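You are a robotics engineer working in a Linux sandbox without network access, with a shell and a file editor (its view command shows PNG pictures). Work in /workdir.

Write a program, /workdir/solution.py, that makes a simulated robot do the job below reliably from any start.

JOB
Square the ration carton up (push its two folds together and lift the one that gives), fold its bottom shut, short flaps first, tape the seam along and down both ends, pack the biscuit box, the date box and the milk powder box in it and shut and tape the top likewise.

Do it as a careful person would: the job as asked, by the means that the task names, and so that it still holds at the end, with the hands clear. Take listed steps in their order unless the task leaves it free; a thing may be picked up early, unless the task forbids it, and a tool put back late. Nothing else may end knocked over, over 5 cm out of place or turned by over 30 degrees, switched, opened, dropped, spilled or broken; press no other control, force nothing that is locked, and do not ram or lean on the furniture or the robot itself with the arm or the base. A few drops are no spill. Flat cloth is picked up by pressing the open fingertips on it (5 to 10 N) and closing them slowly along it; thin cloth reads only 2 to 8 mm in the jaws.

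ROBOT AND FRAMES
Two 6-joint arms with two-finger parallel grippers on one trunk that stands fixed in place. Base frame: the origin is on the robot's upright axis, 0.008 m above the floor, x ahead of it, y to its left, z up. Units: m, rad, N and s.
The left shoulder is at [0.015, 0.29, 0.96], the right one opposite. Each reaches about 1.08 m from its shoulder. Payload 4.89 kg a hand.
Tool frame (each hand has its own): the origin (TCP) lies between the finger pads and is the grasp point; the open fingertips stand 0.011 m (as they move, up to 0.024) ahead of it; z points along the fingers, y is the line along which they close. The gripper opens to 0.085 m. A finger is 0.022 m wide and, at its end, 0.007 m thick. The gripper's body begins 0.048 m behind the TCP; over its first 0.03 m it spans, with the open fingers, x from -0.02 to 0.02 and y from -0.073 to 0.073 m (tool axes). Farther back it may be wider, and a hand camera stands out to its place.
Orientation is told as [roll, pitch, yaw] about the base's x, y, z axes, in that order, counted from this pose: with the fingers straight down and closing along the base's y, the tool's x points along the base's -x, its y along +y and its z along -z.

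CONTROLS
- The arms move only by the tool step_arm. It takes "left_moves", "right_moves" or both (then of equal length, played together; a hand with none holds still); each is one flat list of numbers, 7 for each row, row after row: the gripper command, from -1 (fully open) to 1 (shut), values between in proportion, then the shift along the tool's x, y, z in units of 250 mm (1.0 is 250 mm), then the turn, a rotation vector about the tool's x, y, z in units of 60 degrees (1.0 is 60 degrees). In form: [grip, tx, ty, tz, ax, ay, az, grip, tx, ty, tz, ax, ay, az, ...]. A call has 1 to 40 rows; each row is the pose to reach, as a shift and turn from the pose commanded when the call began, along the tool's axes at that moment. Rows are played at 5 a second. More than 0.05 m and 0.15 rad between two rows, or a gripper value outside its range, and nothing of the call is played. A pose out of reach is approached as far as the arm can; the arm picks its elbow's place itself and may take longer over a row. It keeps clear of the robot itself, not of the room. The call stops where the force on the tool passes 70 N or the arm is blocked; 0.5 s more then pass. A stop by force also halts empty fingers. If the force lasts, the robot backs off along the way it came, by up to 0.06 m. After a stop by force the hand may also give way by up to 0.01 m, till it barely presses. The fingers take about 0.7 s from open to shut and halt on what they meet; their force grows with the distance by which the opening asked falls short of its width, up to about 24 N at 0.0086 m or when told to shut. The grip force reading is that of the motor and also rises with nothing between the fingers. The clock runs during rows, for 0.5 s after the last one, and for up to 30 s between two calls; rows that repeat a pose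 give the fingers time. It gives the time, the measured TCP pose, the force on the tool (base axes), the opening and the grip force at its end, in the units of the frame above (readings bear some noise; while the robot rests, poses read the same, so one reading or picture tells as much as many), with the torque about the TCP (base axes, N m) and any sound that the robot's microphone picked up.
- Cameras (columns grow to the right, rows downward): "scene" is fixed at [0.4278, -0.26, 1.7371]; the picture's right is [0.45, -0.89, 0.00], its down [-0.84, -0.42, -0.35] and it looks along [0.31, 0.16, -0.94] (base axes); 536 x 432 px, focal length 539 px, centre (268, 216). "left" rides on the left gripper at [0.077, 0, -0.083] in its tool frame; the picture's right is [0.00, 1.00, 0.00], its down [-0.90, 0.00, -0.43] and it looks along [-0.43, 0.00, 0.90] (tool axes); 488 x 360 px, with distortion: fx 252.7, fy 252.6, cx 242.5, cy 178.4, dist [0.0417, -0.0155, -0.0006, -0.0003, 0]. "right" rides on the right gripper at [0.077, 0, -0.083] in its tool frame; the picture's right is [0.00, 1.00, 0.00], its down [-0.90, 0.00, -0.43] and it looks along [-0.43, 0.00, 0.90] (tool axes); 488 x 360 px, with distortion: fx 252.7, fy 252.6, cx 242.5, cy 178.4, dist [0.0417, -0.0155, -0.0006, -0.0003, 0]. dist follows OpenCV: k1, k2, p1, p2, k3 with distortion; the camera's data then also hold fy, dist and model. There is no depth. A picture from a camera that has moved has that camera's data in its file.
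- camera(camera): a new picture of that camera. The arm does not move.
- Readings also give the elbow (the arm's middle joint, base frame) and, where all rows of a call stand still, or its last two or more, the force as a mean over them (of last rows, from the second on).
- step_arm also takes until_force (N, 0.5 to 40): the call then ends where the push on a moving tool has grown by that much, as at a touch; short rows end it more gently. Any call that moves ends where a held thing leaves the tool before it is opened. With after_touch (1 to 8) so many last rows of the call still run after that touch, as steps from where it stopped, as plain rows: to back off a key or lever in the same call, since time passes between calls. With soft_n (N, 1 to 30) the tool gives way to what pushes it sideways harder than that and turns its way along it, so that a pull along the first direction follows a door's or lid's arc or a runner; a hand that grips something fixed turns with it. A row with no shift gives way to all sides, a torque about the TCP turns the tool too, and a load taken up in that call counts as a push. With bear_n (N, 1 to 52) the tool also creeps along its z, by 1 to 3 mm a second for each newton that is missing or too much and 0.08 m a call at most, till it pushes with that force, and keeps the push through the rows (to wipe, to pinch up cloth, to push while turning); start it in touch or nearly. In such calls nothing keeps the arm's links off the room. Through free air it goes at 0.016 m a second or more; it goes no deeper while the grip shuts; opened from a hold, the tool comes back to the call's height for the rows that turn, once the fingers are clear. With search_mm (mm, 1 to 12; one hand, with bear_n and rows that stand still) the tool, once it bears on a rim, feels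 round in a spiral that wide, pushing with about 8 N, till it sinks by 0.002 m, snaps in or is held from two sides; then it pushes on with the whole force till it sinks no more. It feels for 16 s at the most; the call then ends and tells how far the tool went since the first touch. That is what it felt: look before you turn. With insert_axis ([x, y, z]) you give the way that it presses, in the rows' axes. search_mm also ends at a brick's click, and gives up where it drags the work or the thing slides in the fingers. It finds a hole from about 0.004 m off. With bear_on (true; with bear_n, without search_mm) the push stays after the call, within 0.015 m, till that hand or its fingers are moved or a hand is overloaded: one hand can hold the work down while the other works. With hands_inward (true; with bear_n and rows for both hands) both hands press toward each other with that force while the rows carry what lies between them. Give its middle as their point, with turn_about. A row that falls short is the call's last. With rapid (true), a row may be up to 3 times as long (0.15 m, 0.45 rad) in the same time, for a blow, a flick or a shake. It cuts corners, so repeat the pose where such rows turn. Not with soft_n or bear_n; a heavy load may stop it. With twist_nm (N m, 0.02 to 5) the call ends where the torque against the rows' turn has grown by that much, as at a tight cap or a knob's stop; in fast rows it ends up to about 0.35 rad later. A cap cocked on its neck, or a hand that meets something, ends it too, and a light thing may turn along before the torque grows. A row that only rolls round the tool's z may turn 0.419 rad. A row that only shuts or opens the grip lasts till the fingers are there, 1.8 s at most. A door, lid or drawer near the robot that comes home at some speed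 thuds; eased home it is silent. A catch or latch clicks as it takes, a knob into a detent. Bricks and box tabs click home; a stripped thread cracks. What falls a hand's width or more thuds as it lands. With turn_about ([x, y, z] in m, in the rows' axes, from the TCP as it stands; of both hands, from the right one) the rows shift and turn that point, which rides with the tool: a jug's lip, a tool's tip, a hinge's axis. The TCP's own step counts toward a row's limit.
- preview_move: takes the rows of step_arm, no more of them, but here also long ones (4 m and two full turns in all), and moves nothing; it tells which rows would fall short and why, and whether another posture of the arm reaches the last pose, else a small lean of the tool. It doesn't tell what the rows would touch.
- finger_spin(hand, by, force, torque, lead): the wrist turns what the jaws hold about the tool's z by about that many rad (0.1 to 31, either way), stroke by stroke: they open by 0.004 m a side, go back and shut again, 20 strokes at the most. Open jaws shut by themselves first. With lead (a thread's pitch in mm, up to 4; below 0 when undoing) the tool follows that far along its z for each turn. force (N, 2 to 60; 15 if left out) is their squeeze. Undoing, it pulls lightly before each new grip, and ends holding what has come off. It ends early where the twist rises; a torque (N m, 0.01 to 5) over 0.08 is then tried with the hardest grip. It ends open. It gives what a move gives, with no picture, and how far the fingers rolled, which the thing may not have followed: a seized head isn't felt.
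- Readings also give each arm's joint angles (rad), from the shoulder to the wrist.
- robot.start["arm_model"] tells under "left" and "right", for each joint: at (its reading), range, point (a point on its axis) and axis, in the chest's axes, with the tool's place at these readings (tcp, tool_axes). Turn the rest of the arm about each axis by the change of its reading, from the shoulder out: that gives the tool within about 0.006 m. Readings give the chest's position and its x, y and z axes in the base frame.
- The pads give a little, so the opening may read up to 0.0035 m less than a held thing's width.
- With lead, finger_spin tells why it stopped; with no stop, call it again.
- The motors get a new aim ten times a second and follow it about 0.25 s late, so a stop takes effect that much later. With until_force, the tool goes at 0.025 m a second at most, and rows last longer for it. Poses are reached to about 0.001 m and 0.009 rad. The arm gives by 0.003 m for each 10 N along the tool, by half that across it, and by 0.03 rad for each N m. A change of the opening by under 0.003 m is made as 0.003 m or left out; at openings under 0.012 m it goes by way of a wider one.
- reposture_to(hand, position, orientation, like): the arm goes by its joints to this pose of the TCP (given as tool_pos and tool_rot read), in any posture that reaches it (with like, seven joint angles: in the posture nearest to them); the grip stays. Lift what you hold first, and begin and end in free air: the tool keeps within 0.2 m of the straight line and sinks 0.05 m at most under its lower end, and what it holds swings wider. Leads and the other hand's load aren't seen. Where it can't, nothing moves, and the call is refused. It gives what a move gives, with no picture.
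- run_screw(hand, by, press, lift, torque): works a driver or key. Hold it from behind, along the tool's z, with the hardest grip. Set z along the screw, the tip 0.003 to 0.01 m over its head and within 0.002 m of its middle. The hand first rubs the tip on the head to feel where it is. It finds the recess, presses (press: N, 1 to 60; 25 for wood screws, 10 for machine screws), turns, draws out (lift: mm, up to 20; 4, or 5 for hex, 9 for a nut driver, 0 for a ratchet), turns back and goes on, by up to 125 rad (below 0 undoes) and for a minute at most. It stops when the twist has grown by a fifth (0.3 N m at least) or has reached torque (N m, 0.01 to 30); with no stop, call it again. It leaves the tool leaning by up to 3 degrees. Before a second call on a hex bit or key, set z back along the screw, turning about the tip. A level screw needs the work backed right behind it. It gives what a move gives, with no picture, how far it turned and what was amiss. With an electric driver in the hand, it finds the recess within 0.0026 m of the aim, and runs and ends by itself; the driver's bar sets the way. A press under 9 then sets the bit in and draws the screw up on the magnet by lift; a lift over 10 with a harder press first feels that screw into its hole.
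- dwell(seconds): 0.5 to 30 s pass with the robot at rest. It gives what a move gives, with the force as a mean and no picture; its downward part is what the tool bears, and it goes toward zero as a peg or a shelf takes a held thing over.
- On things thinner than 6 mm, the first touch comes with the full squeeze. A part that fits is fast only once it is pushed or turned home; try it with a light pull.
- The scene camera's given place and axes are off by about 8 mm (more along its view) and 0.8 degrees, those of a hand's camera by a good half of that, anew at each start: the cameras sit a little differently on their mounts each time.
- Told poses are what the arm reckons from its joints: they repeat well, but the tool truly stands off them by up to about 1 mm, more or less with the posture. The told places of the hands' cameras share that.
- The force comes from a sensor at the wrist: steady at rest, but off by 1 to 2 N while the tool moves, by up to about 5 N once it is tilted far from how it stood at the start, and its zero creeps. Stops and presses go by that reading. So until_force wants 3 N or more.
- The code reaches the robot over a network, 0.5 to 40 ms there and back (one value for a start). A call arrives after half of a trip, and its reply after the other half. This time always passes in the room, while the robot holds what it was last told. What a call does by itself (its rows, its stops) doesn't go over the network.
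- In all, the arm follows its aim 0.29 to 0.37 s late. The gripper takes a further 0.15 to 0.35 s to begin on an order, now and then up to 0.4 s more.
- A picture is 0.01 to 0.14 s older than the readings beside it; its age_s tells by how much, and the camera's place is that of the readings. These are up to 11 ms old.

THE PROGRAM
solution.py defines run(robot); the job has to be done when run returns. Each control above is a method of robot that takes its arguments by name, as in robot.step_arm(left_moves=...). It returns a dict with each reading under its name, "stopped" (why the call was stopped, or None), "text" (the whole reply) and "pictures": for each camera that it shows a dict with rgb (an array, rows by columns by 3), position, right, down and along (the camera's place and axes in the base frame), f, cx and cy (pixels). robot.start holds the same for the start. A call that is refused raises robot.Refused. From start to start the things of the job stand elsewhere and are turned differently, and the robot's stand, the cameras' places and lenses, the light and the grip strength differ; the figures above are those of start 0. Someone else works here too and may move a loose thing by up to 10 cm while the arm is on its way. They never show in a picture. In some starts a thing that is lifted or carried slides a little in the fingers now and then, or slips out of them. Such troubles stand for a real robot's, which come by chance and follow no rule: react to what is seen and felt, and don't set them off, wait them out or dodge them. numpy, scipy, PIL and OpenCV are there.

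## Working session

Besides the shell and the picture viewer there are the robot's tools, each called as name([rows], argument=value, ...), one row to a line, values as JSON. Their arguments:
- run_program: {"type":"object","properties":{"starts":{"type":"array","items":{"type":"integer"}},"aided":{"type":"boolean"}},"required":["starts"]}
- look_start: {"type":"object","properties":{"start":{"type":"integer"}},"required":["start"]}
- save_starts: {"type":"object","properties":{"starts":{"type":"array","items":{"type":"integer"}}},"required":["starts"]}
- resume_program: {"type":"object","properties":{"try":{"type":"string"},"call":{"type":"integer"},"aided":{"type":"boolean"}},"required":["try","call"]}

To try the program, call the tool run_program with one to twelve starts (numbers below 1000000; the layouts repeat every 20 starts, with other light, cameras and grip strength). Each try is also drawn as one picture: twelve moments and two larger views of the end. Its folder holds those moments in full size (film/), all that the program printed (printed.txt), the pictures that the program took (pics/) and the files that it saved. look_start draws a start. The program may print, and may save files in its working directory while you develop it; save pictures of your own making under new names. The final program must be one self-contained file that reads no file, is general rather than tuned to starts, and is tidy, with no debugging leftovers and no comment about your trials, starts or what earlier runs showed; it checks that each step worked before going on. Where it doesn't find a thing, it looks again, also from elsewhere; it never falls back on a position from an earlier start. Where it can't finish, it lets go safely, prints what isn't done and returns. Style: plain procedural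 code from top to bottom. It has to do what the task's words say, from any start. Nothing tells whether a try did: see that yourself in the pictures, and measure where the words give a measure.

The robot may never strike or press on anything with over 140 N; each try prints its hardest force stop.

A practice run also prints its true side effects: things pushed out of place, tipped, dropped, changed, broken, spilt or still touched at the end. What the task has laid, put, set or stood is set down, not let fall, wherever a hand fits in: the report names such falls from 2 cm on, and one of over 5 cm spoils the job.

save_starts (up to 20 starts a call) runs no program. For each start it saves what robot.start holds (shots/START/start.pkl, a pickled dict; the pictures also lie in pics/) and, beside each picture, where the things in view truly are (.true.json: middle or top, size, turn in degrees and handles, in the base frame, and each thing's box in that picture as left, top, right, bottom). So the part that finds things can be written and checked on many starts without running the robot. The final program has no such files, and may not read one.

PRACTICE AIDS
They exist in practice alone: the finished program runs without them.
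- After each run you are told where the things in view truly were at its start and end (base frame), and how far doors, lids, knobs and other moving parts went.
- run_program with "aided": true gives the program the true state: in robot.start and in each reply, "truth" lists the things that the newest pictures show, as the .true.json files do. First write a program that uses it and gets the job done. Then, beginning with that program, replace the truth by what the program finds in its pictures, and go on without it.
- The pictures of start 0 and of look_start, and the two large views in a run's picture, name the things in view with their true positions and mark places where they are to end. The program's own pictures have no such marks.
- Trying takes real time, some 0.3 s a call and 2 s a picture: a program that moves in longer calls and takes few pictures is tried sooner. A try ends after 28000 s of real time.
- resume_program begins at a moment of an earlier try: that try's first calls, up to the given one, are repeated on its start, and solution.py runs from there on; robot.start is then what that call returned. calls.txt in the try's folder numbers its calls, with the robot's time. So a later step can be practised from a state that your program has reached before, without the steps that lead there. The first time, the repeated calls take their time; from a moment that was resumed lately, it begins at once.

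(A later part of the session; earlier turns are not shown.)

```bash
cd /workdir && cat dev.py && cat mk.sh && cat lg.sh && cat p1.py
```

```text
# ======================= development wrapper
import pickle, base64, traceback, time, json
np.set_printoptions(precision=3, suppress=True, linewidth=200)
LOG = open('log.txt', 'w'); D = {'n': 0, 'T': {}}
def log(*a):
    print('%4d' % D['n'], *a, file=LOG); LOG.flush()
class Proxy:
    def __init__(self, r): self.r = r; self.start = r.start; self.Refused = r.Refused
    def __getattr__(self, k):
        def f(**a):
            D['n'] += 1; r = getattr(self.r, k)(**a)
            if k == 'camera':
                D['new'] = {t['name'].replace('ration carton ', ''): t for t in r.get('truth', [])}; D['T'].update(D['new'])
                pickle.dump((r['pictures'][a['camera']], a['camera'], D['new'], {k: v for k, v in S.items() if k not in ('robot', 'reply')}, {k: v for k, v in S['reply'].items() if k != 'pictures'}, dict(THINGS)), open('cam%04d.pkl' % D['n'], 'wb')) if KEEP else None
            elif r.get('stopped') and 'as much as' not in r['stopped']: log('STOP', r['stopped'][:110])
            elif 'out of reach' in r['text']: log('REACH', [l for l in r['text'].split('\n') if 'reach' in l])
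            if 'heard' in r['text']: log('  ', [l for l in r['text'].split('\n') if 'heard' in l], r['right_wrist_force']) if VERBOSE or 'rip' not in r['text'].split('heard')[1][:6] else None
            return r
        return f
def flaps():
    return ' '.join('%s=%.0f' % (''.join(w[0] for w in n.split()), t['now']) for n, t in sorted(D.get('new', {}).items()) if 'now' in t and abs(t['now']) >= 1.5)
def true_of(name, size):
    T = D.get('new', {})
    if name != 'carton':
        t = T.get('red tape gun' if name == 'tape gun' else name)
        return t and (np.array(t['centre']), t['yaw'])
    t = T.get('ration carton')
    if t and size == FLAT: return np.array(t['centre']) + 0.087 * heading(t['yaw']), t['yaw']
    if t and size == TUBE: return np.array(t['centre']), t['yaw']
    if 'left wall' in T and 'right wall' in T and size != ON_END:
        a, b = np.array(T['left wall']['centre']), np.array(T['right wall']['centre'])
        return (a + b) / 2, angle_from(heading(0), level(b - a))
_see = see
def see(pic, name, guess, reach):
    f = _see(pic, name, guess, reach); t = f and true_of(name, f['size']); e = ''
    if t: e = 'ERR %s mm %.1f deg' % (np.round(1000 * (f['at'] - t[0]) @ block_axes(f))[:2], (angle_from(heading(t[1]), f['axis']) + 90) % 180 - 90)
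    log('see', name, f and '%s %.0f h%.3f fit %.2f' % (f['at'][:2], angle_from(heading(0), f['axis']), f['size'][2], f['fit']), e, flaps() if name == 'carton' else '')
    return f
_press = press
def press(ways, force, *a):
    p = {h: S[h][0] for h in ways}; n = D['n']; _press(ways, force, *a)
    if VERBOSE: log('press', '+'.join(ways), '%.1f/%d' % (push(ways), force), 'went %.1f' % np.mean([1000 * (S[h][0] - p[h]) @ ways[h] for h in ways]), 'calls', D['n'] - n, *[measured(h)[0] for h in ways])
_grip = grip
def grip(o):
    _grip(o)
    if VERBOSE: log('grip', o, [(S['reply'][h + '_grip_width'], S['reply'][h + '_gripper_force']) for h in o])
_find_site = find_site
def find_site(*a):
    f = _find_site(*a); log('site', f['at'][:2], '%.0f' % angle_from(heading(0), f['axis']), 'off %.3f' % offset(f, a[0])); return f
def print(*a):
    import sys, builtins
    e = sys.exc_info()[1]
    log('PRINT', *a, [(f.name, f.lineno) for f in traceback.extract_tb(e.__traceback__)][1:] if e else '', [S['reply'][h + '_wrist_force'] for h in SIDE] if e else ''); builtins.print(*a)
    if e: S['robot'].camera(camera='scene')
def ends():
    go_home('left'); c = THINGS['carton']; S['opening']['right'] = 0.085
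    for sg in (-1, 1):
        for d, tilt, yaw, h in itertools.product((0.27, 0.22, 0.19), (0, 15, -15), (0, 30, -30, 60, -60, 90), (0.16, 0.24)):
            y = turn(UP, yaw) @ leftward(-sg * c['axis'])
            p = placed(c['at'] + sg * d * c['axis'] + (c['size'][2] + h) * UP, frame(lean(leftward(y), tilt), y), CAMERA_ON_TOOL)
            if room('right', p, *surroundings('right')) > 0.03:
                go('right', p); pic = picture('right')
                P = c['at'] + sg * 0.124 * c['axis'] + (c['size'][2] + np.arange(0.02, -0.09, -0.001))[:, None, None] * UP + np.arange(-0.06, 0.06, 0.001)[None, :, None] * leftward(c['axis'])
                D.setdefault('ends', []).append(sample(pic, pic['rgb'], P)); break
        if sg < 0:
            go('right', viewpoint('right', c)); pic = picture('right')
            D.setdefault('ends', []).append(sample(pic, pic['rgb'], plane(c['at'] + c['size'][2] * UP, c['axis'], 0.14, 0.001)[85:195]))
    cv2.imwrite('tape.png', np.hstack([255 * (e / np.percentile(e, 80) * 0.7).clip(0, 1) for e in D['ends']])[..., ::-1].astype(np.uint8))
_attempt = attempt
def attempt(hands, step, *a):
    if step is park_box: return _attempt(hands, step, *a)
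    if 'i' not in D:
        S['robot'] = Proxy(S['robot']); D['i'] = -1; D['first'] = 0
        if RESUME:
            D['first'], D['n'], s, t = pickle.loads(base64.b64decode(RESUME)); S.update(s); THINGS.update(t)
    i = D['i'] = D['i'] + 1
    if i < D['first'] or i > LAST + 1: return
    pickle.dump((i, D['n'], {k: v for k, v in S.items() if k not in ('robot', 'reply')}, dict(THINGS)), open('state%02d.pkl' % i, 'wb'))
    if i > LAST: return
    log('=== step', i, step.__name__, 't=%.0f' % S['reply']['time_s'])
    _attempt(hands, step, *a)
    if i == 2: log('table %.4f' % S['table'], [t['foot_top_z'][0] for n, t in D['T'].items() if n == 'date box'], {h: np.round(m * 1000, 1) for h, m in S['mount'].items()})
    if step is tape_seam: ends()
_lay_tape = lay_tape
def lay_tape(*a):
    n = D['n']; _lay_tape(*a); log('taped', a[0], a[1], ' '.join(S['heard']), 'calls', D['n'] - n)
#!/bin/bash
# mk.sh LAST VERBOSE [run step]
cd /workdir; cat p1.py p2.py p3.py dev.py > solution.py
R=None
if [ -n "$3" ]; then f=$(ls -d runs/$3_*)/state$(printf %02d $4).pkl; R="'$(base64 -w0 $f)'"; python3 -c "import pickle;print('resume at call',pickle.load(open('$f','rb'))[1])"; fi
echo "LAST, VERBOSE, KEEP, RESUME = $1, $2, True, $R" >> solution.py
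python3 -m py_compile solution.py
#!/bin/bash
# lg.sh N : brief logs of the last N runs
cd /workdir; for d in $(ls -d runs/* | sort | tail -$1); do echo "## $d  $(grep '=== step' $d/log.txt | tail -1)"; grep -E "PRINT|REACH|STOP|table|thud${2:+|$2}" $d/log.txt | grep -v 'left the tool' | cut -c1-260 | head -${3:-8}; done
"""Square the ration carton up, shut and tape its bottom, pack three boxes, shut and tape its top.

A pose is a pair (TCP position, matrix of the tool's axes). A thing on the table is a block:
a dict of its foot's middle 'at', the level direction 'axis' of its length, and its 'size'.
"""
import contextlib
import itertools
import re

import cv2
import numpy as np
from scipy.spatial.transform import Rotation

UP = np.array([0.0, 0.0, 1.0])
SIDE = {'left': -1.0, 'right': 1.0}
JOINT_RANGE = np.array([[-2.967, 2.967], [-1.658, 1.954], [0.2, 2.862], [-1.151, 4.764], [0.2, 2.94], [-3.054, 3.054]])
CAMERA_ON_TOOL = np.array([0.077, 0.0, -0.083])
ROUGH_TABLE_HEIGHT = 0.74

# The carton: half lengths between its walls, and its outline in each way that it stands.
HALF_LENGTH, HALF_WIDTH, HALF_BOARD = 0.122, 0.087, 0.002
FLAT = (0.414, 0.272, 0.008)
TUBE = (0.248, 0.268, 0.177)
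BOTTOM_OPEN = (0.248, 0.178, 0.271)
BOTTOM_SHUT = (0.248, 0.178, 0.189)
ON_END = (0.186, 0.178, 0.247)
TOP_OPEN = (0.248, 0.178, 0.187)
TOP_SHUT = (0.248, 0.178, 0.106)
BOXES = {'biscuit box': (0.12, 0.05, 0.036), 'date box': (0.09, 0.054, 0.032), 'milk powder box': (0.11, 0.052, 0.04)}
LEAFLET = (0.42, 0.193, 0.265)

# The tape gun's axes: toward its roller, toward its roll, along the roll's axle. Places count from the roller.
GUN_SIZE = (0.307, 0.125, 0.058)
GUN_MIDDLE = np.array([-0.1415, 0.0505, -0.029])
GUN_HUB = np.array([-0.1065, 0.0595, 0.025])
GUN_HANDLE = np.array([-0.232, 0.033, 0.0])
GUN_GRIP = np.array([-0.192, 0.033, 0.003])
GUN_UPRIGHT, GUN_LEANING = -5, 55

S = {}
THINGS = {}


# ---------------------------------------------------------------- geometry

def unit(v):
    return np.asarray(v, float) / np.linalg.norm(v)


def level(v):
    return unit([v[0], v[1], 0.0])


def turn(axis, degrees):
    return Rotation.from_rotvec(unit(axis) * np.radians(degrees)).as_matrix()


def heading(degrees):
    return np.array([np.cos(np.radians(degrees)), np.sin(np.radians(degrees)), 0.0])


def leftward(v):
    return np.array([-v[1], v[0], 0.0])


def angle_from(a, b):
    return np.degrees(np.arctan2(leftward(a) @ b, a @ b))


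def lean(toward, degrees):
    """Straight down, leant toward a level direction."""
    return -UP * np.cos(np.radians(degrees)) + level(toward) * np.sin(np.radians(degrees))


def frame(z, y):
    z = unit(z)
    y = unit(y - z * (y @ z))
    return np.column_stack([np.cross(y, z), y, z])


def placed(point, axes, local):
    """The pose that puts this point of the tool at a point of the room."""
    return point - axes @ np.array(local, float), axes


def shifted(pose, by):
    return pose[0] + by, pose[1]


def resting(point, axes, normal, opening=0.0):
    """The pose with the fingertips just touching a plane, their middle over the point."""
    n = np.abs(axes.T @ normal)
    return placed(point + normal * (0.011 * n[0] + (opening / 2 + 0.007) * n[1]), axes, [0, 0, 0.024])


def block(at, axis, size):
    return {'at': np.array([at[0], at[1], S['table']]), 'axis': axis, 'size': size}


def block_axes(thing):
    return np.column_stack([thing['axis'], leftward(thing['axis']), UP])


def footprint(thing):
    grid = np.array(list(itertools.product(np.linspace(-0.5, 0.5, 9), np.linspace(-0.5, 0.5, 7), [0])))
    return thing['at'] + (grid * thing['size']) @ block_axes(thing).T


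def distance(points, thing):
    """How far points lie outside a block; below zero inside it. The leaflet's face leans back from its foot."""
    local = (points - thing['at']) @ block_axes(thing)
    length, width, height = thing['size']
    beyond = np.stack([abs(local[..., 0]) - length / 2, abs(local[..., 1]) - width / 2, local[..., 2] - height], -1)
    outside = np.linalg.norm(np.maximum(beyond, 0), axis=-1) + np.minimum(beyond.max(-1), 0)
    if thing['size'] == LEAFLET:
        return np.maximum(outside, 0.5 * local[..., 2] - 0.866 * (local[..., 1] + width / 2))
    return outside


def obstacles(*left_out):
    return [thing for name, thing in THINGS.items() if name not in (*left_out, *S['load'].values())]


GUN_TO_TOOL = frame(lean(heading(0), 48), heading(-90))


# ---------------------------------------------------------------- the arms' reach and bulk

def other(hand):
    return 'left' if hand == 'right' else 'right'


def shoulder(hand):
    return np.array([0.06, -0.42 * SIDE[hand], 0.96])


def joints(hand, pose):
    """The joint angles for a pose in the arm's usual posture, or None."""
    side, z = SIDE[hand], pose[1][:, 2]
    wrist = pose[0] - 0.242 * z - shoulder(hand)
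    radius = np.hypot(wrist[0], wrist[1])
    if radius < 0.16:
        return None
    swing = np.arctan2(wrist[1], wrist[0]) - side * np.arcsin(0.134 / radius)
    ahead = heading(np.degrees(swing))
    link = unit(np.cross(z, leftward(ahead)))
    out, up = (wrist - 0.1 * link) @ ahead, wrist[2] - 0.1 * link[2]
    cosine = (out ** 2 + up ** 2 - 0.425 ** 2 - 0.392 ** 2) / (2 * 0.425 * 0.392)
    if abs(cosine) > 1:
        return None
    elbow = np.arccos(cosine)
    lift = np.arctan2(out, up) - np.arctan2(0.392 * np.sin(elbow), 0.425 + 0.392 * cosine)
    bend = (lift + elbow + np.arctan2(link[2], link @ ahead) + 1.33) % (2 * np.pi) - 1.33
    tilt = np.arccos(np.clip(side * z @ leftward(ahead), -1, 1))
    roll = side * np.arctan2(np.cross(-link, pose[1][:, 0]) @ z, -link @ pose[1][:, 0])
    return np.array([side * swing, lift, elbow, bend, tilt, roll])


def balls(a, b, radius, count):
    return np.column_stack([np.linspace(a, b, count), np.full(count, radius)])


def arm_balls(hand, pose, load=None):
    """The arm, and the fingers or their load if named, as rows of x, y, z, radius; None out of reach."""
    q = joints(hand, pose)
    if q is None or (q < JOINT_RANGE[:, 0] + 0.06).any() or (q > JOINT_RANGE[:, 1] - 0.06).any():
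        return None
    p, (x, y, z) = pose[0], pose[1].T
    ahead = heading(np.degrees(SIDE[hand] * q[0]))
    aside = SIDE[hand] * leftward(ahead)
    elbow = shoulder(hand) + 0.425 * (np.sin(q[1]) * ahead + np.cos(q[1]) * UP)
    forearm = elbow + 0.392 * (np.sin(q[1] + q[2]) * ahead + np.cos(q[1] + q[2]) * UP)
    camera = p + pose[1] @ CAMERA_ON_TOOL
    parts = [balls(shoulder(hand) + 0.138 * aside, elbow + 0.138 * aside, 0.055, 8), balls(elbow, forearm, 0.042, 9),
             balls(forearm - 0.013 * aside, forearm + 0.134 * aside, 0.046, 4),
             balls(p - 0.262 * z, p - 0.11 * z, 0.046, 5),
             balls(p - 0.055 * z - 0.05 * y, p - 0.055 * z + 0.05 * y, 0.022, 4), balls(camera, camera, 0.02, 1)]
    if load:
        parts.append(balls(p + 0.005 * z - 0.04 * y, p + 0.005 * z + 0.04 * y, 0.015, 4))
    if load in BOXES:
        parts.append(balls(p - 0.04 * x, p + 0.04 * x, 0.035, 3))
    if load == 'tape gun':
        places = p + (np.array([[0, 0, 0], [-0.28, 0.033, 0], GUN_HUB * [1, 1, 0]]) - GUN_GRIP) @ GUN_TO_TOOL @ pose[1].T
        parts += [balls(places[0], places[1], 0.028, 8), balls(places[2], places[2], 0.062, 1)]
    return np.vstack(parts)


def arms_apart(a, b):
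    """The gap between two arms. The robot keeps a wider berth around their upper links."""
    gaps = np.linalg.norm(a[:, None, :3] - b[None, :, :3], axis=2) - a[:, None, 3] - b[None, :, 3]
    return min(gaps.min() + 0.01, gaps[:8].min() - 0.025, gaps[:, :8].min() - 0.025)


def room(hand, pose, load=None, others=(), other_arm=None):
    """The arm's least distance from its full stretch, the table, the robot's stand and mast and the others."""
    arm = arm_balls(hand, pose, load)
    if arm is None:
        return -1.0
    points = arm[:, :3]
    gaps = [points[:, 2] - S['table'], np.maximum(points[:, 0] - 0.18, points[:, 2] - 0.8),
            np.hypot(points[:, 0] + 0.13, points[:, 1]) - 0.08]
    gaps += [distance(points, thing) for thing in others]
    least = min((np.min(gaps, axis=0) - arm[:, 3]).min(), 0.1 * joints(hand, pose)[2] ** 2)
    return least if other_arm is None else min(least, arms_apart(arm, other_arm))


# ---------------------------------------------------------------- moving

def require(condition, trouble):
    if not condition:
        raise RuntimeError(trouble)


def measured(hand):
    reply = S['reply']
    axes = Rotation.from_euler('xyz', reply[hand + '_tool_rot']).as_matrix() @ np.diag([-1.0, 1.0, -1.0])
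    return np.array(reply[hand + '_tool_pos']), axes


def tare(*hands):
    for hand in hands:
        S['zero'][hand] = np.array(S['reply'][hand + '_wrist_force'])


def push(ways):
    """How hard the hands push along their ways, over their last reading in free air."""
    return np.mean([(S['zero'][hand] - S['reply'][hand + '_wrist_force']) @ way for hand, way in ways.items()])
< truncated lines 327-344 >
...= S['reply'] = S['robot'].step_arm(**{hand + '_moves': rows(hand, part[hand]) for hand in part}, **options)
        S['heard'] += re.findall(r'\w+', ' '.join(re.findall(r'heard: (.*)', reply['text'])))
        stop = reply['stopped']
        for hand in SIDE:
            if stop or hand + ' hand out of reach' in reply['text']:
                S[hand] = measured(hand)
            elif hand in part:
                S[hand] = part[hand][-1]
        if not stop:
            require(all(np.linalg.norm(S[h][0] - part[h][-1][0]) < 0.01 for h in part), 'a pose was out of reach')
            done += 40
        elif 'left the tool' in stop:
            done += max(int(re.search(r'row (\d+)', stop).group(1)) - 2, 0)
        else:
            require(until_force and 'limit' not in stop and 'blocked' not in stop, stop)
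            return True
        for hand, load in S['load'].items():
            if load and not holding(hand):
                S['load'][hand] = None
                raise RuntimeError('the %s slipped out of the fingers' % load)
    return False


def holding(hand):
    width, force = S['reply'][hand + '_grip_width'], S['reply'][hand + '_gripper_force']
    return force > 2 if S['opening'][hand] > 0 else width > 0.0015


def move(goals, step=0.04, until_force=None):
    """Move each hand straight to its pose, by at most this step a row."""
    turns = {hand: Rotation.from_matrix(S[hand][1].T @ goal[1]).as_rotvec() for hand, goal in goals.items()}
    count = 1 + int(max(max(np.linalg.norm(goals[h][0] - S[h][0]) / step, np.linalg.norm(turns[h]) / 0.13) for h in goals))
    return play({h: [(S[h][0] + (goals[h][0] - S[h][0]) * t, S[h][1] @ Rotation.from_rotvec(turns[h] * t).as_matrix())
                     for t in np.arange(1, count + 1) / count] for h in goals}, until_force)


def nudge(shifts, step=0.04, until_force=None):
    return move({hand: shifted(S[hand], by) for hand, by in shifts.items()}, step, until_force)


def approach(goals):
    require(not move(goals, 0.005, 7), 'the fingers met something on their way')


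def grip(openings):
    S['opening'].update(openings)
    play({hand: [S[hand]] for hand in openings})


def touch_down(hand, depth, force=4):
    return nudge({hand: -depth * UP}, 0.002, force)


def press(ways, force, reach=0.025):
    """Creep the hands along their ways till they push with this force."""
    gone = 0.0
    for _ in range(25):
        missing = force - push(ways)
        if abs(missing) < 0.7 + 0.06 * force:
            return
        step = np.clip(missing * 0.00035, -0.005, 0.005)
        gone += step
        require(abs(gone) < reach, 'a hand did not find the surface that it was to press on')
        nudge({hand: way * step for hand, way in ways.items()}, 0.002)


def leg(hand, start, goal):
    """Poses on a straight line, with the last joint rolling evenly within its range."""
    ends = joints(hand, start), joints(hand, goal)
    if ends[0] is None or ends[1] is None:
        return None
    pivot = np.cross(start[1][:, 2], goal[1][:, 2]) + 1e-9
    tilt = np.arctan2(np.linalg.norm(pivot), start[1][:, 2] @ goal[1][:, 2])
    spin = tilt + abs(ends[1][5] - ends[0][5]) + abs(ends[1][0] - ends[0][0])
    count = 1 + int(max(np.linalg.norm(goal[0] - start[0]) / 0.035, spin / 0.11))
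    poses = [start]
    for t in np.arange(1, count + 1) / count:
        position, axes = start[0] + (goal[0] - start[0]) * t, turn(pivot, np.degrees(tilt) * t) @ start[1]
        q = joints(hand, (position, axes))
        if q is None:
            return None
        axes = axes @ turn(UP, np.degrees(SIDE[hand] * (ends[0][5] + (ends[1][5] - ends[0][5]) * t - q[5])))
        if Rotation.from_matrix(poses[-1][1].T @ axes).magnitude() > 0.148:
            return None
        poses.append((position, axes))
    return poses[1:]


def home(hand):
    return np.array([0.42, -0.05 - 0.5 * SIDE[hand], 1.2]), frame(-UP, heading(90))


def surroundings(hand):
    idle = other(hand)
    return S['load'][hand] or 'fingers', obstacles(), arm_balls(idle, S[idle], S['load'][idle] or 'fingers')


def go(hand, goal):
    """Travel through free air, by the first of some routes that keeps clear of everything."""
    start, around = S[hand], surroundings(hand)
    wanted = min(0.03, room(hand, start, *around), room(hand, goal, *around)) - 0.004
    routes = [[]]
    for height in S['table'] + np.array([0.16, 0.26, 0.36, 0.46, 0.56]):
        a, b = (shifted(pose, max(height - pose[0][2], 0.01) * UP) for pose in (start, goal))
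        routes += [[a], [b], [a, b]]
    routes += [route[:1] + [home(hand)] + route[1:] for route in routes]
    best, best_room = None, min(wanted, 0.0) - 0.004
    for route in routes:
        legs = [leg(hand, a, b) for a, b in zip([start] + route, route + [goal])]
        if all(legs):
            path = sum(legs, [])
            least = min(room(hand, pose, *around) for pose in path)
            if least > best_room:
                best, best_room = path, least
            if least >= wanted:
                break
    require(best, 'no clear way for the %s hand' % hand)
    play({hand: best + [goal]})
    if np.linalg.norm(measured(hand)[0] - goal[0]) > 0.0015:
        S[hand] = measured(hand)[0], goal[1]
        move({hand: goal})


def go_home(*hands):
    for hand in hands:
        if np.linalg.norm(S[hand][0] - home(hand)[0]) > 0.01:
            go(hand, home(hand))


# ---------------------------------------------------------------- seeing

def picture(camera):
    """A new picture, with its brightness and its tint (log red over green, green over blue) freed of the cast."""
    pic = dict(S['robot'].camera(camera=camera)['pictures'][camera])
    if camera in S['mount']:
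        pic['position'] = pic['position'] + measured(camera)[1] @ S['mount'][camera]
    logs = np.log(cv2.GaussianBlur(pic['rgb'].astype(np.float32), (0, 0), 0.8) + 8)
    tint = logs[..., :2] - logs[..., 1:]
    if camera not in S['cast']:
        lit = tint[(pic['rgb'].max(2) > 50) & (pic['rgb'].max(2) < 245)]
        S['cast'][camera] = np.zeros(2)
        for spread in (0.25, 0.12, 0.08):
            S['cast'][camera] = np.median(lit[np.linalg.norm(lit - S['cast'][camera], axis=1) < spread], axis=0)
    pic['tint'], pic['light'] = tint - S['cast'][camera], logs[..., 0].copy()
    return pic


def project(pic, points):
    d = points - pic['position']
    depth = np.maximum(d @ pic['along'], 1e-3)
    x, y = d @ pic['right'] / depth, d @ pic['down'] / depth
    if 'dist' in pic:
        k1, k2, p1, p2, k3 = pic['dist']
        r2 = np.minimum(x * x + y * y, 2.5)
        radial = 1 + r2 * (k1 + r2 * (k2 + r2 * k3))
        x, y = x * radial + 2 * p1 * x * y + p2 * (r2 + 2 * x * x), y * radial + p1 * (r2 + 2 * y * y) + 2 * p2 * x * y
    return pic['f'] * x + pic['cx'], pic.get('fy', pic['f']) * y + pic['cy']


def sample(pic, image, points, outside=0.0):
    """The image's values where a two-way array of points shows in the picture."""
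    u, v = (np.clip(w, -9, 9999).astype(np.float32) for w in project(pic, points))
    return cv2.remap(image.astype(np.float32), u, v, cv2.INTER_LINEAR, borderValue=outside)


def plane(middle, axis, half, cell):
    """A level grid of points; its columns run along the axis."""
    marks = np.arange(-int(half / cell), int(half / cell) + 1) * cell
    return middle + marks[None, :, None] * axis + marks[:, None, None] * leftward(axis)


def colour(pic, name):
    """Where the picture has a thing's colour, from 0 to 1. A box's white label counts as the box."""
    a, b = pic['tint'][..., 0], pic['tint'][..., 1]
    if name == 'carton':
        return np.clip((a + b - 0.16) / 0.2, 0, 1) * ((b < 2.8 * a) & (b > 0.6 * a))
    if name == 'tape gun':
        return (a > 0.25) & (b < 0.45 * a)
    mask = {'biscuit box': (b > 0.42) & (b > 3 * abs(a)), 'date box': (a < -0.15) & (b > 0.1),
            'milk powder box': (a < -0.12) & (b < -0.2) & (b < 0.45 * a - 0.1)}[name].astype(np.uint8)
    mask = cv2.morphologyEx(mask, cv2.MORPH_CLOSE, np.ones((5, 5), np.uint8))
    for contour in cv2.findContours(mask, cv2.RETR_EXTERNAL, cv2.CHAIN_APPROX_SIMPLE)[0]:
        cv2.fillConvexPoly(mask, cv2.convexHull(contour), 1)
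    return mask


def ring_contrast(cover, length, width, ring):
    """At each cell, the cover just inside a rectangle about it less the cover just outside. Sizes are in cells."""
    shapes = [(2 * round(length / 2) + 1 + 2 * more, 2 * round(width / 2) + 1 + 2 * more) for more in (-ring, 0, ring)]
    sums = [cv2.boxFilter(cover, -1, shape, normalize=False, borderType=cv2.BORDER_CONSTANT) for shape in shapes]
    areas = np.prod(shapes, axis=1)
    return (sums[1] - sums[0]) / (areas[1] - areas[0]) - (sums[2] - sums[1]) / (areas[2] - areas[1])


def fit_outline(pic, mask, guess, reach, spread, heights):
    """The block near the guess whose outline at these heights fits the mask best, with a 'fit' from 0 to 1."""
    length, width, _ = guess['size']
    coarse = min(width / 10, 0.008)
    best = guess
    for ring, within, angles, slacks in ((2, reach, np.arange(-spread, spread + 1, 5), [0]),
                                         (10, 2 * coarse, np.arange(-4, 4.1, 0.5) if spread else [0], range(-6, 7, 2))):
        around, best, cell = best, {'fit': -np.inf}, 2 * coarse / ring
        for angle in angles:
            axis = turn(UP, angle) @ around['axis']
            points = plane(block(around['at'], axis, None)['at'], axis, within + length / 2 + 4 * coarse, cell)
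            cover = np.min([sample(pic, mask, points + height * UP, 0.5) for height in heights], axis=0)
            cover = cv2.GaussianBlur(cover, (0, 0), 0.2 * ring)
            beyond = np.linalg.norm((points - around['at'])[..., :2], axis=-1) > within
            for slack in slacks:
                fit = ring_contrast(cover, length / cell + slack, width / cell + slack, ring) - beyond
                peak = np.unravel_index(fit.argmax(), fit.shape)
                if fit[peak] > best['fit']:
                    best = dict(block(points[peak], axis, guess['size']), fit=fit[peak])
    return best


def see_gun(pic, near, reach):
    """The gun, from the red hub of its roll and its red handle."""
    mask, height = colour(pic, 'tape gun'), GUN_HUB[2] - GUN_MIDDLE[2]
    hub = fit_outline(pic, mask, block(near, heading(0), (0.068, 0.068, height)), reach, 0, [height])
    angles = np.arange(0, 360, 0.5)
    grid = GUN_HANDLE - GUN_HUB + list(itertools.product(np.linspace(-0.04, 0.05, 10), np.linspace(-0.014, 0.014, 9), [0]))
    cover = sample(pic, mask, np.array([hub['at'] + height * UP + grid @ turn(UP, a).T for a in angles])).mean(1)
    weights = np.maximum(cover - 0.5 * cover.max(), 1e-9) * (np.cos(np.radians(angles - angles[cover.argmax()])) > 0.9)
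    gun = block(hub['at'], unit(weights @ [heading(a) for a in angles]), GUN_SIZE)
    gun['at'] += block_axes(gun) @ ((GUN_MIDDLE - GUN_HUB) * [1, 1, 0])
    return dict(gun, fit=min(hub['fit'] + 0.1, cover.max()))


def see_leaflet(pic, carton):
    """The leaflet behind the carton, from its two rows of four brown drawings on blank paper."""
    drawings = list(itertools.product([-0.153, -0.051, 0.051, 0.153], [0.22, 0.63]))
    paper = [*itertools.product([-0.153, -0.051, 0.051, 0.153], [0.03, 0.43]), *itertools.product([-0.25, 0.25], [0.22, 0.63])]
    mask = np.clip(pic['tint'].min(2) / 0.15, 0, 1)
    cv2.fillConvexPoly(mask, cv2.convexHull(np.column_stack(project(pic, footprint(carton))).astype(np.int32)), 0)
    mask = cv2.GaussianBlur(mask, (0, 0), 3)
    feet = plane(carton['at'] + 0.3 * leftward(carton['axis']), carton['axis'], 0.25, 0.006)
    best = {'fit': -np.inf}
    for angle in np.arange(-40, 41, 2):
        axis = turn(UP, angle) @ carton['axis']
        slope = 0.15 * leftward(axis) + LEAFLET[2] * UP
        brown, blank = (np.mean([sample(pic, mask, feet + x * axis + v * slope) for x, v in spots], axis=0)
                        for spots in (drawings, paper))
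        peak = np.unravel_index((brown - blank).argmax(), brown.shape)
        if (brown - blank)[peak] > best['fit']:
            best = dict(block(feet[peak] + LEAFLET[1] / 2 * leftward(axis), axis, LEAFLET), fit=(brown - blank)[peak])
    return best


def see(pic, name, guess, reach):
    """The thing as this picture shows it within reach of the guess, or None."""
    height = guess['size'][2]
    if name == 'tape gun':
        found = see_gun(pic, guess['at'], reach + 0.04)
    elif name == 'leaflet':
        found = see_leaflet(pic, THINGS['carton'])
    elif name == 'carton':
        found = fit_outline(pic, colour(pic, name), guess, reach, 60 if guess['size'] == FLAT else 40, [height])
    else:
        found = fit_outline(pic, colour(pic, name), dict(guess, size=BOXES[name]), reach, 90, [0, BOXES[name][2]])
    return found if found['fit'] > 0.35 else None


def edge_lengths(pic, points):
    """For each row of a grid on the table, over how many cells a straight edge runs along it and is in view."""
    light = sample(pic, pic['light'], points)
    shown = cv2.erode(sample(pic, np.ones_like(pic['light']), points), np.ones((5, 5))) > 0.99
    across, along = (cv2.blur(cv2.Sobel(light, -1, *order), (9, 1)) / 8 for order in ((0, 1), (1, 0)))
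    sharp = abs(across) > 1.6 * cv2.blur(abs(across), (1, 11)) + 0.004
    edge = cv2.dilate((sharp & (abs(across) > 3 * abs(along))).astype(np.uint8), np.ones((2, 1)))
    return (edge * shown).sum(1), shown.sum(1)


def see_table(pics):
    """The table's top as a block: out from the things on it to the first long edge, or as far as it is in view."""
    cell, half = 0.004, 0.9
    leaflet = THINGS['leaflet']
    middle = (THINGS['carton']['at'] + leaflet['at']) / 2
    places = np.array([thing['at'] for thing in THINGS.values()]) - middle

    def edge(out, width):
        first = (places @ out).max() + 0.02
        marks = np.arange(first, half, cell)
        points = middle + marks[:, None, None] * out + np.arange(-width, width, cell)[None, :, None] * leftward(out)
        lengths = np.array([edge_lengths(pic, points) for pic in pics])
        share = (lengths[:, 0] / np.maximum(lengths[:, 1], 0.3 / cell)).max(0)
        ends = (share > max(0.55, 0.8 * share.max())) | (lengths[:, 1].max(0) < 0.15 / cell) | (marks == marks[-1])
        return share.max(), marks[ends.argmax()]

    turns = [turn(UP, angle) @ leaflet['axis'] for angle in np.arange(-16, 16.1, 0.4)]
    right = max(turns, key=lambda axis: edge(-leftward(axis), 0.45)[0] + edge(leftward(axis), 0.6)[0])
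    back = leftward(right)
    to_right, to_left, to_back, to_front = (edge(*way)[1] for way in ((right, 0.25), (-right, 0.25), (back, 0.6), (-back, 0.45)))
    to_back = min(to_back, (footprint(leaflet) @ back).max() - middle @ back)
    centre = middle + right * (to_right - to_left) / 2 + back * (to_back - to_front) / 2
    return block(centre, right, (to_right + to_left, to_back + to_front, 1.0))
```

```bash
cd /workdir && cat p2.py
```

```text
# ---------------------------------------------------------------- the poses of the job

def viewpoint(hand, thing, axes=None):
    """The hand's camera straight over the thing, or as near to that as the arm reaches, its rows along one of the axes."""
    length, width, height = thing['size']
    eye = thing['at'] + (height + 0.2 + 0.58 * max(width, 0.65 * length)) * UP
    for back in np.arange(0, 0.3, 0.02):
        poses = [placed(eye + back * level(shoulder(hand) - eye), frame(lean(leftward(y), 17), y), CAMERA_ON_TOOL)
                 for y in axes or (thing['axis'], -thing['axis'])]
        poses = [pose for pose in poses if room(hand, pose, *surroundings(hand)) > 0.015]
        if poses:
            return min(poses, key=lambda pose: abs(joints(hand, pose)[5]))
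    raise RuntimeError('the %s hand cannot get its camera over the place' % hand)


def flat_pose(hand, flat, out, height, tilt=0):
    """The fingertips' inner edges this far out from the flat carton's middle."""
    outward = SIDE[hand] * flat['axis']
    return placed(flat['at'] + out * outward + height * UP, frame(lean(-outward, tilt), -leftward(outward)), [-0.011, 0, 0.022])


def fold_pose(hand, flat, angle, push=0.0):
    """The left fingers at the fold that stays; the right ones at the fold that rises, then on the wall under it."""
    if hand == 'left':
        return flat_pose(hand, flat, FLAT[0] / 2 - push, 0.0015, np.interp(angle, [35, 70], [0, 20]))
    out = np.interp(angle, [90, 100], [0.17, 0.15]) * np.cos(np.radians(angle))
    height = np.interp(angle, [50, 90], [0.17, 0.155]) * np.sin(np.radians(angle)) - np.interp(angle, [90, 135], [0.006, 0])
    return flat_pose(hand, flat, FLAT[0] / 2 - 0.17 + out - push, height)


def pin_pose(flat, out, height):
    """The left fingers in the carton's near mouth, over the flap that lies on the table."""
    inward = leftward(flat['axis'])
    point = flat['at'] - 0.035 * flat['axis'] - out * inward + height * UP
    return placed(point, frame(lean(inward, 45), -flat['axis']), [0.011, 0, 0.022])


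def roll_pose(hand, middle, across, half, angle):
    """The fingertips on a wall, half a span from the carton's middle, turned about the line between the hands."""
    outward = SIDE[hand] * across
    axes = turn(across, angle) @ frame(lean(-outward, 40), -leftward(outward))
    return placed(middle + half * outward, axes, [-0.011, 0, 0.019])


def rim(carton):
    """The middle between the creases of the upper short flaps."""
    return carton['at'] + (0.184 if carton['size'] in (BOTTOM_OPEN, BOTTOM_SHUT) else 0.101) * UP


def carry_pose(hand, carton, lift):
    """The fingers around an upright short flap. A standing carton's axis points to the left hand's end."""
    return rim(carton) - SIDE[hand] * HALF_LENGTH * carton['axis'] + (0.068 + lift) * UP, frame(-UP, carton['axis'])


def flap_point(hinge, out, angle, radius, gap):
    """A point over the outer face of a flap that is folded in by this angle, and that face's normal."""
    folding = turn(leftward(out), -angle)
    return hinge + folding @ (radius * UP + (HALF_BOARD + gap) * out), folding @ out


def flap_pose(carton, flap, angle, gap=0.0):
    """The fingers on one of the four flaps, or pinching the near corner of the right one."""
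    near, right = carton['axis'], leftward(carton['axis'])
    short, long = rim(carton), rim(carton) + 2 * HALF_BOARD * UP
    if flap == 'near':
        point, normal = flap_point(short + HALF_LENGTH * near, near, angle, np.interp(angle, [0, 90], [0.06, 0.04]), gap)
        return resting(point, frame(lean(-near, 45), -right), normal)
    if flap == 'far':
        radius = np.interp(angle, [40, 90], [0.068, 0.0795])
        point, _ = flap_point(short - HALF_LENGTH * near - 0.011 * right, -near, angle, radius, gap)
        return placed(point, frame(lean(right, 10), near), [-0.011, -0.0425, 0.011])
    if flap == 'right':
        point, normal = flap_point(long + HALF_WIDTH * right - 0.03 * near, right, angle, 0.06, gap)
        return resting(point, frame(lean(-right, 30), near), normal)
    if flap == 'left':
        radius = np.interp(angle, [40, 90], [0.07, 0.062])
        point, _ = flap_point(long - HALF_WIDTH * right + 0.055 * near, -right, angle, radius, gap)
        return placed(point, frame(lean(-near, 20), -right), [0.011, 0.025, 0.021])
    point, _ = flap_point(long + HALF_WIDTH * right + 0.105 * near, right, angle, 0.075, -HALF_BOARD)
    return placed(point, turn(near, angle) @ frame(lean(-near, 40), -right), [0, 0, gap])


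def steady_pose(carton, gap):
    """The left fingers on the shut carton, beside the seam."""
    near, right = carton['axis'], leftward(carton['axis'])
    return resting(rim(carton) + (0.006 + gap) * UP - 0.06 * right + 0.03 * near, frame(lean(right, 40), near), UP)


def gun_pose(roller, axes):
    return roller + axes @ GUN_GRIP, axes @ GUN_TO_TOOL


def tape_pose(carton, along, height, tilt):
    """The gun's roller this far from the middle of the seam, its handle tilted toward the near end."""
    near = carton['axis']
    forward, axle = lean(-near, tilt), leftward(near)
    return gun_pose(rim(carton) + along * near + (0.006 + height) * UP, np.column_stack([forward, np.cross(axle, forward), axle]))


def box_pose(box, tilt, lift):
    """The fingers across a box, a little past its middle, so that it hangs centred under the hand's bulk."""
    point = box['at'] + 0.01 * box['axis'] + (box['size'][2] - 0.008 + lift) * UP
    return point, frame(lean(box['axis'], tilt), leftward(box['axis']))


def berth(carton, size, along):
    """A box lying across the floor of the carton."""
    across = leftward(carton['axis'])
    return {'at': carton['at'] + along * carton['axis'] + 0.008 * across + 0.008 * UP, 'axis': across, 'size': size}


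# ---------------------------------------------------------------- choosing places

def grown(thing, by_length, by_width):
    length, width, height = thing['size']
    return dict(thing, size=(length + 2 * by_length, width + 2 * by_width, height))


def clearance(thing, others=()):
    """How far a thing stands from the table's edges, the leaflet, the tape gun and the others."""
    points = footprint(thing)
    others = THINGS['leaflet'], grown(THINGS['tape gun'], 0.02, 0.02), *others
    return min(-distance(points, S['table top']).max(), *(distance(points, other).min() for other in others))


def offset(a, b):
    """How far the ends of a carton have to go from one place to the other."""
    return np.linalg.norm(a['at'] - b['at']) + 0.2 * np.linalg.norm(a['axis'] - b['axis'])


def between(a, b, share):
    axis = turn(UP, share * angle_from(a['axis'], b['axis'])) @ a['axis']
    return block(a['at'] + share * (b['at'] - a['at']), axis, a['size'])


def places_near(thing, reach, angles):
    """Places around a thing, the nearest first."""
    marks = np.arange(-reach, reach + 0.01, 0.02)
    axes = [turn(UP, angle) @ thing['axis'] for angle in angles]
    places = [block(thing['at'] + [x, y, 0], axis, thing['size']) for x, y, axis in itertools.product(marks, marks, axes)]
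    return sorted(places, key=lambda place: offset(place, thing))


def squaring_poses(flat):
    """The tightest moments from squaring to carrying: the left pose, the right pose and the right hand's load."""
    tube = block(flat['at'] - HALF_WIDTH * flat['axis'], -flat['axis'], BOTTOM_OPEN)
    for angle in (3, 90, 145):
        yield pin_pose(flat, 0.16, 0.03), fold_pose('right', flat, angle), None
    yield fold_pose('left', flat, 3), fold_pose('right', flat, 3), None
    for height, angle in ((0.089, 40), (0.136, -50), (0.21, -50)):
        yield *(roll_pose(hand, tube['at'] + height * UP, flat['axis'], 0.16, angle) for hand in SIDE), None
    yield *(carry_pose(hand, tube, 0.07) for hand in SIDE), None


def closing_poses(site):
    """The same for shutting, taping, turning over and packing."""
    for size in (TOP_OPEN, BOTTOM_OPEN):
        carton = dict(site, size=size)
        yield flap_pose(carton, 'left', 90), tape_pose(carton, -0.145, -0.05, GUN_UPRIGHT), 'tape gun'
        yield flap_pose(carton, 'left', 90), tape_pose(carton, -0.01, 0.012, GUN_UPRIGHT), None
        yield steady_pose(carton, 0), tape_pose(carton, 0.145, -0.05, GUN_LEANING), None
        yield steady_pose(carton, 0), tape_pose(carton, 0.145, 0.012, GUN_UPRIGHT), None
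        yield flap_pose(carton, 'near', 0, 0.02), flap_pose(carton, 'far', 0, 0.02), 'fingers'
        yield flap_pose(carton, 'corner', 62, 0.06), flap_pose(carton, 'right', 62), None
        yield flap_pose(carton, 'left', 30), flap_pose(carton, 'right', 90), None
        yield *(carry_pose(hand, carton, 0.07) for hand in SIDE), None
    for height, angle in ((0.124, 40), (0.054, -50), (0.21, -50)):
        yield *(roll_pose(hand, site['at'] + height * UP, leftward(site['axis']), 0.12, angle) for hand in SIDE), None
    yield box_pose(berth(site, BOXES['date box'], -0.04), 0, 0), home('right'), None


def suits(site, poses, margin):
    fixed = obstacles('carton', *BOXES)
    return clearance(site) > margin and all(
        room('left', left, None, fixed) > margin and room('right', right, load, fixed, arm_balls('left', left)) > margin
        for left, right, load in poses(site))


def find_site(wish, poses):
    """The place nearest to the wish where the carton is well on the table and the arms have room for these poses."""
    places = places_near(wish, 0.3, np.arange(-30, 31, 10))
    for margin in (0.025, 0.012, 0.0):
        for site in places:
            if suits(site, poses, margin):
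                return site
    raise RuntimeError('there is no room on the table to work on the carton')
```

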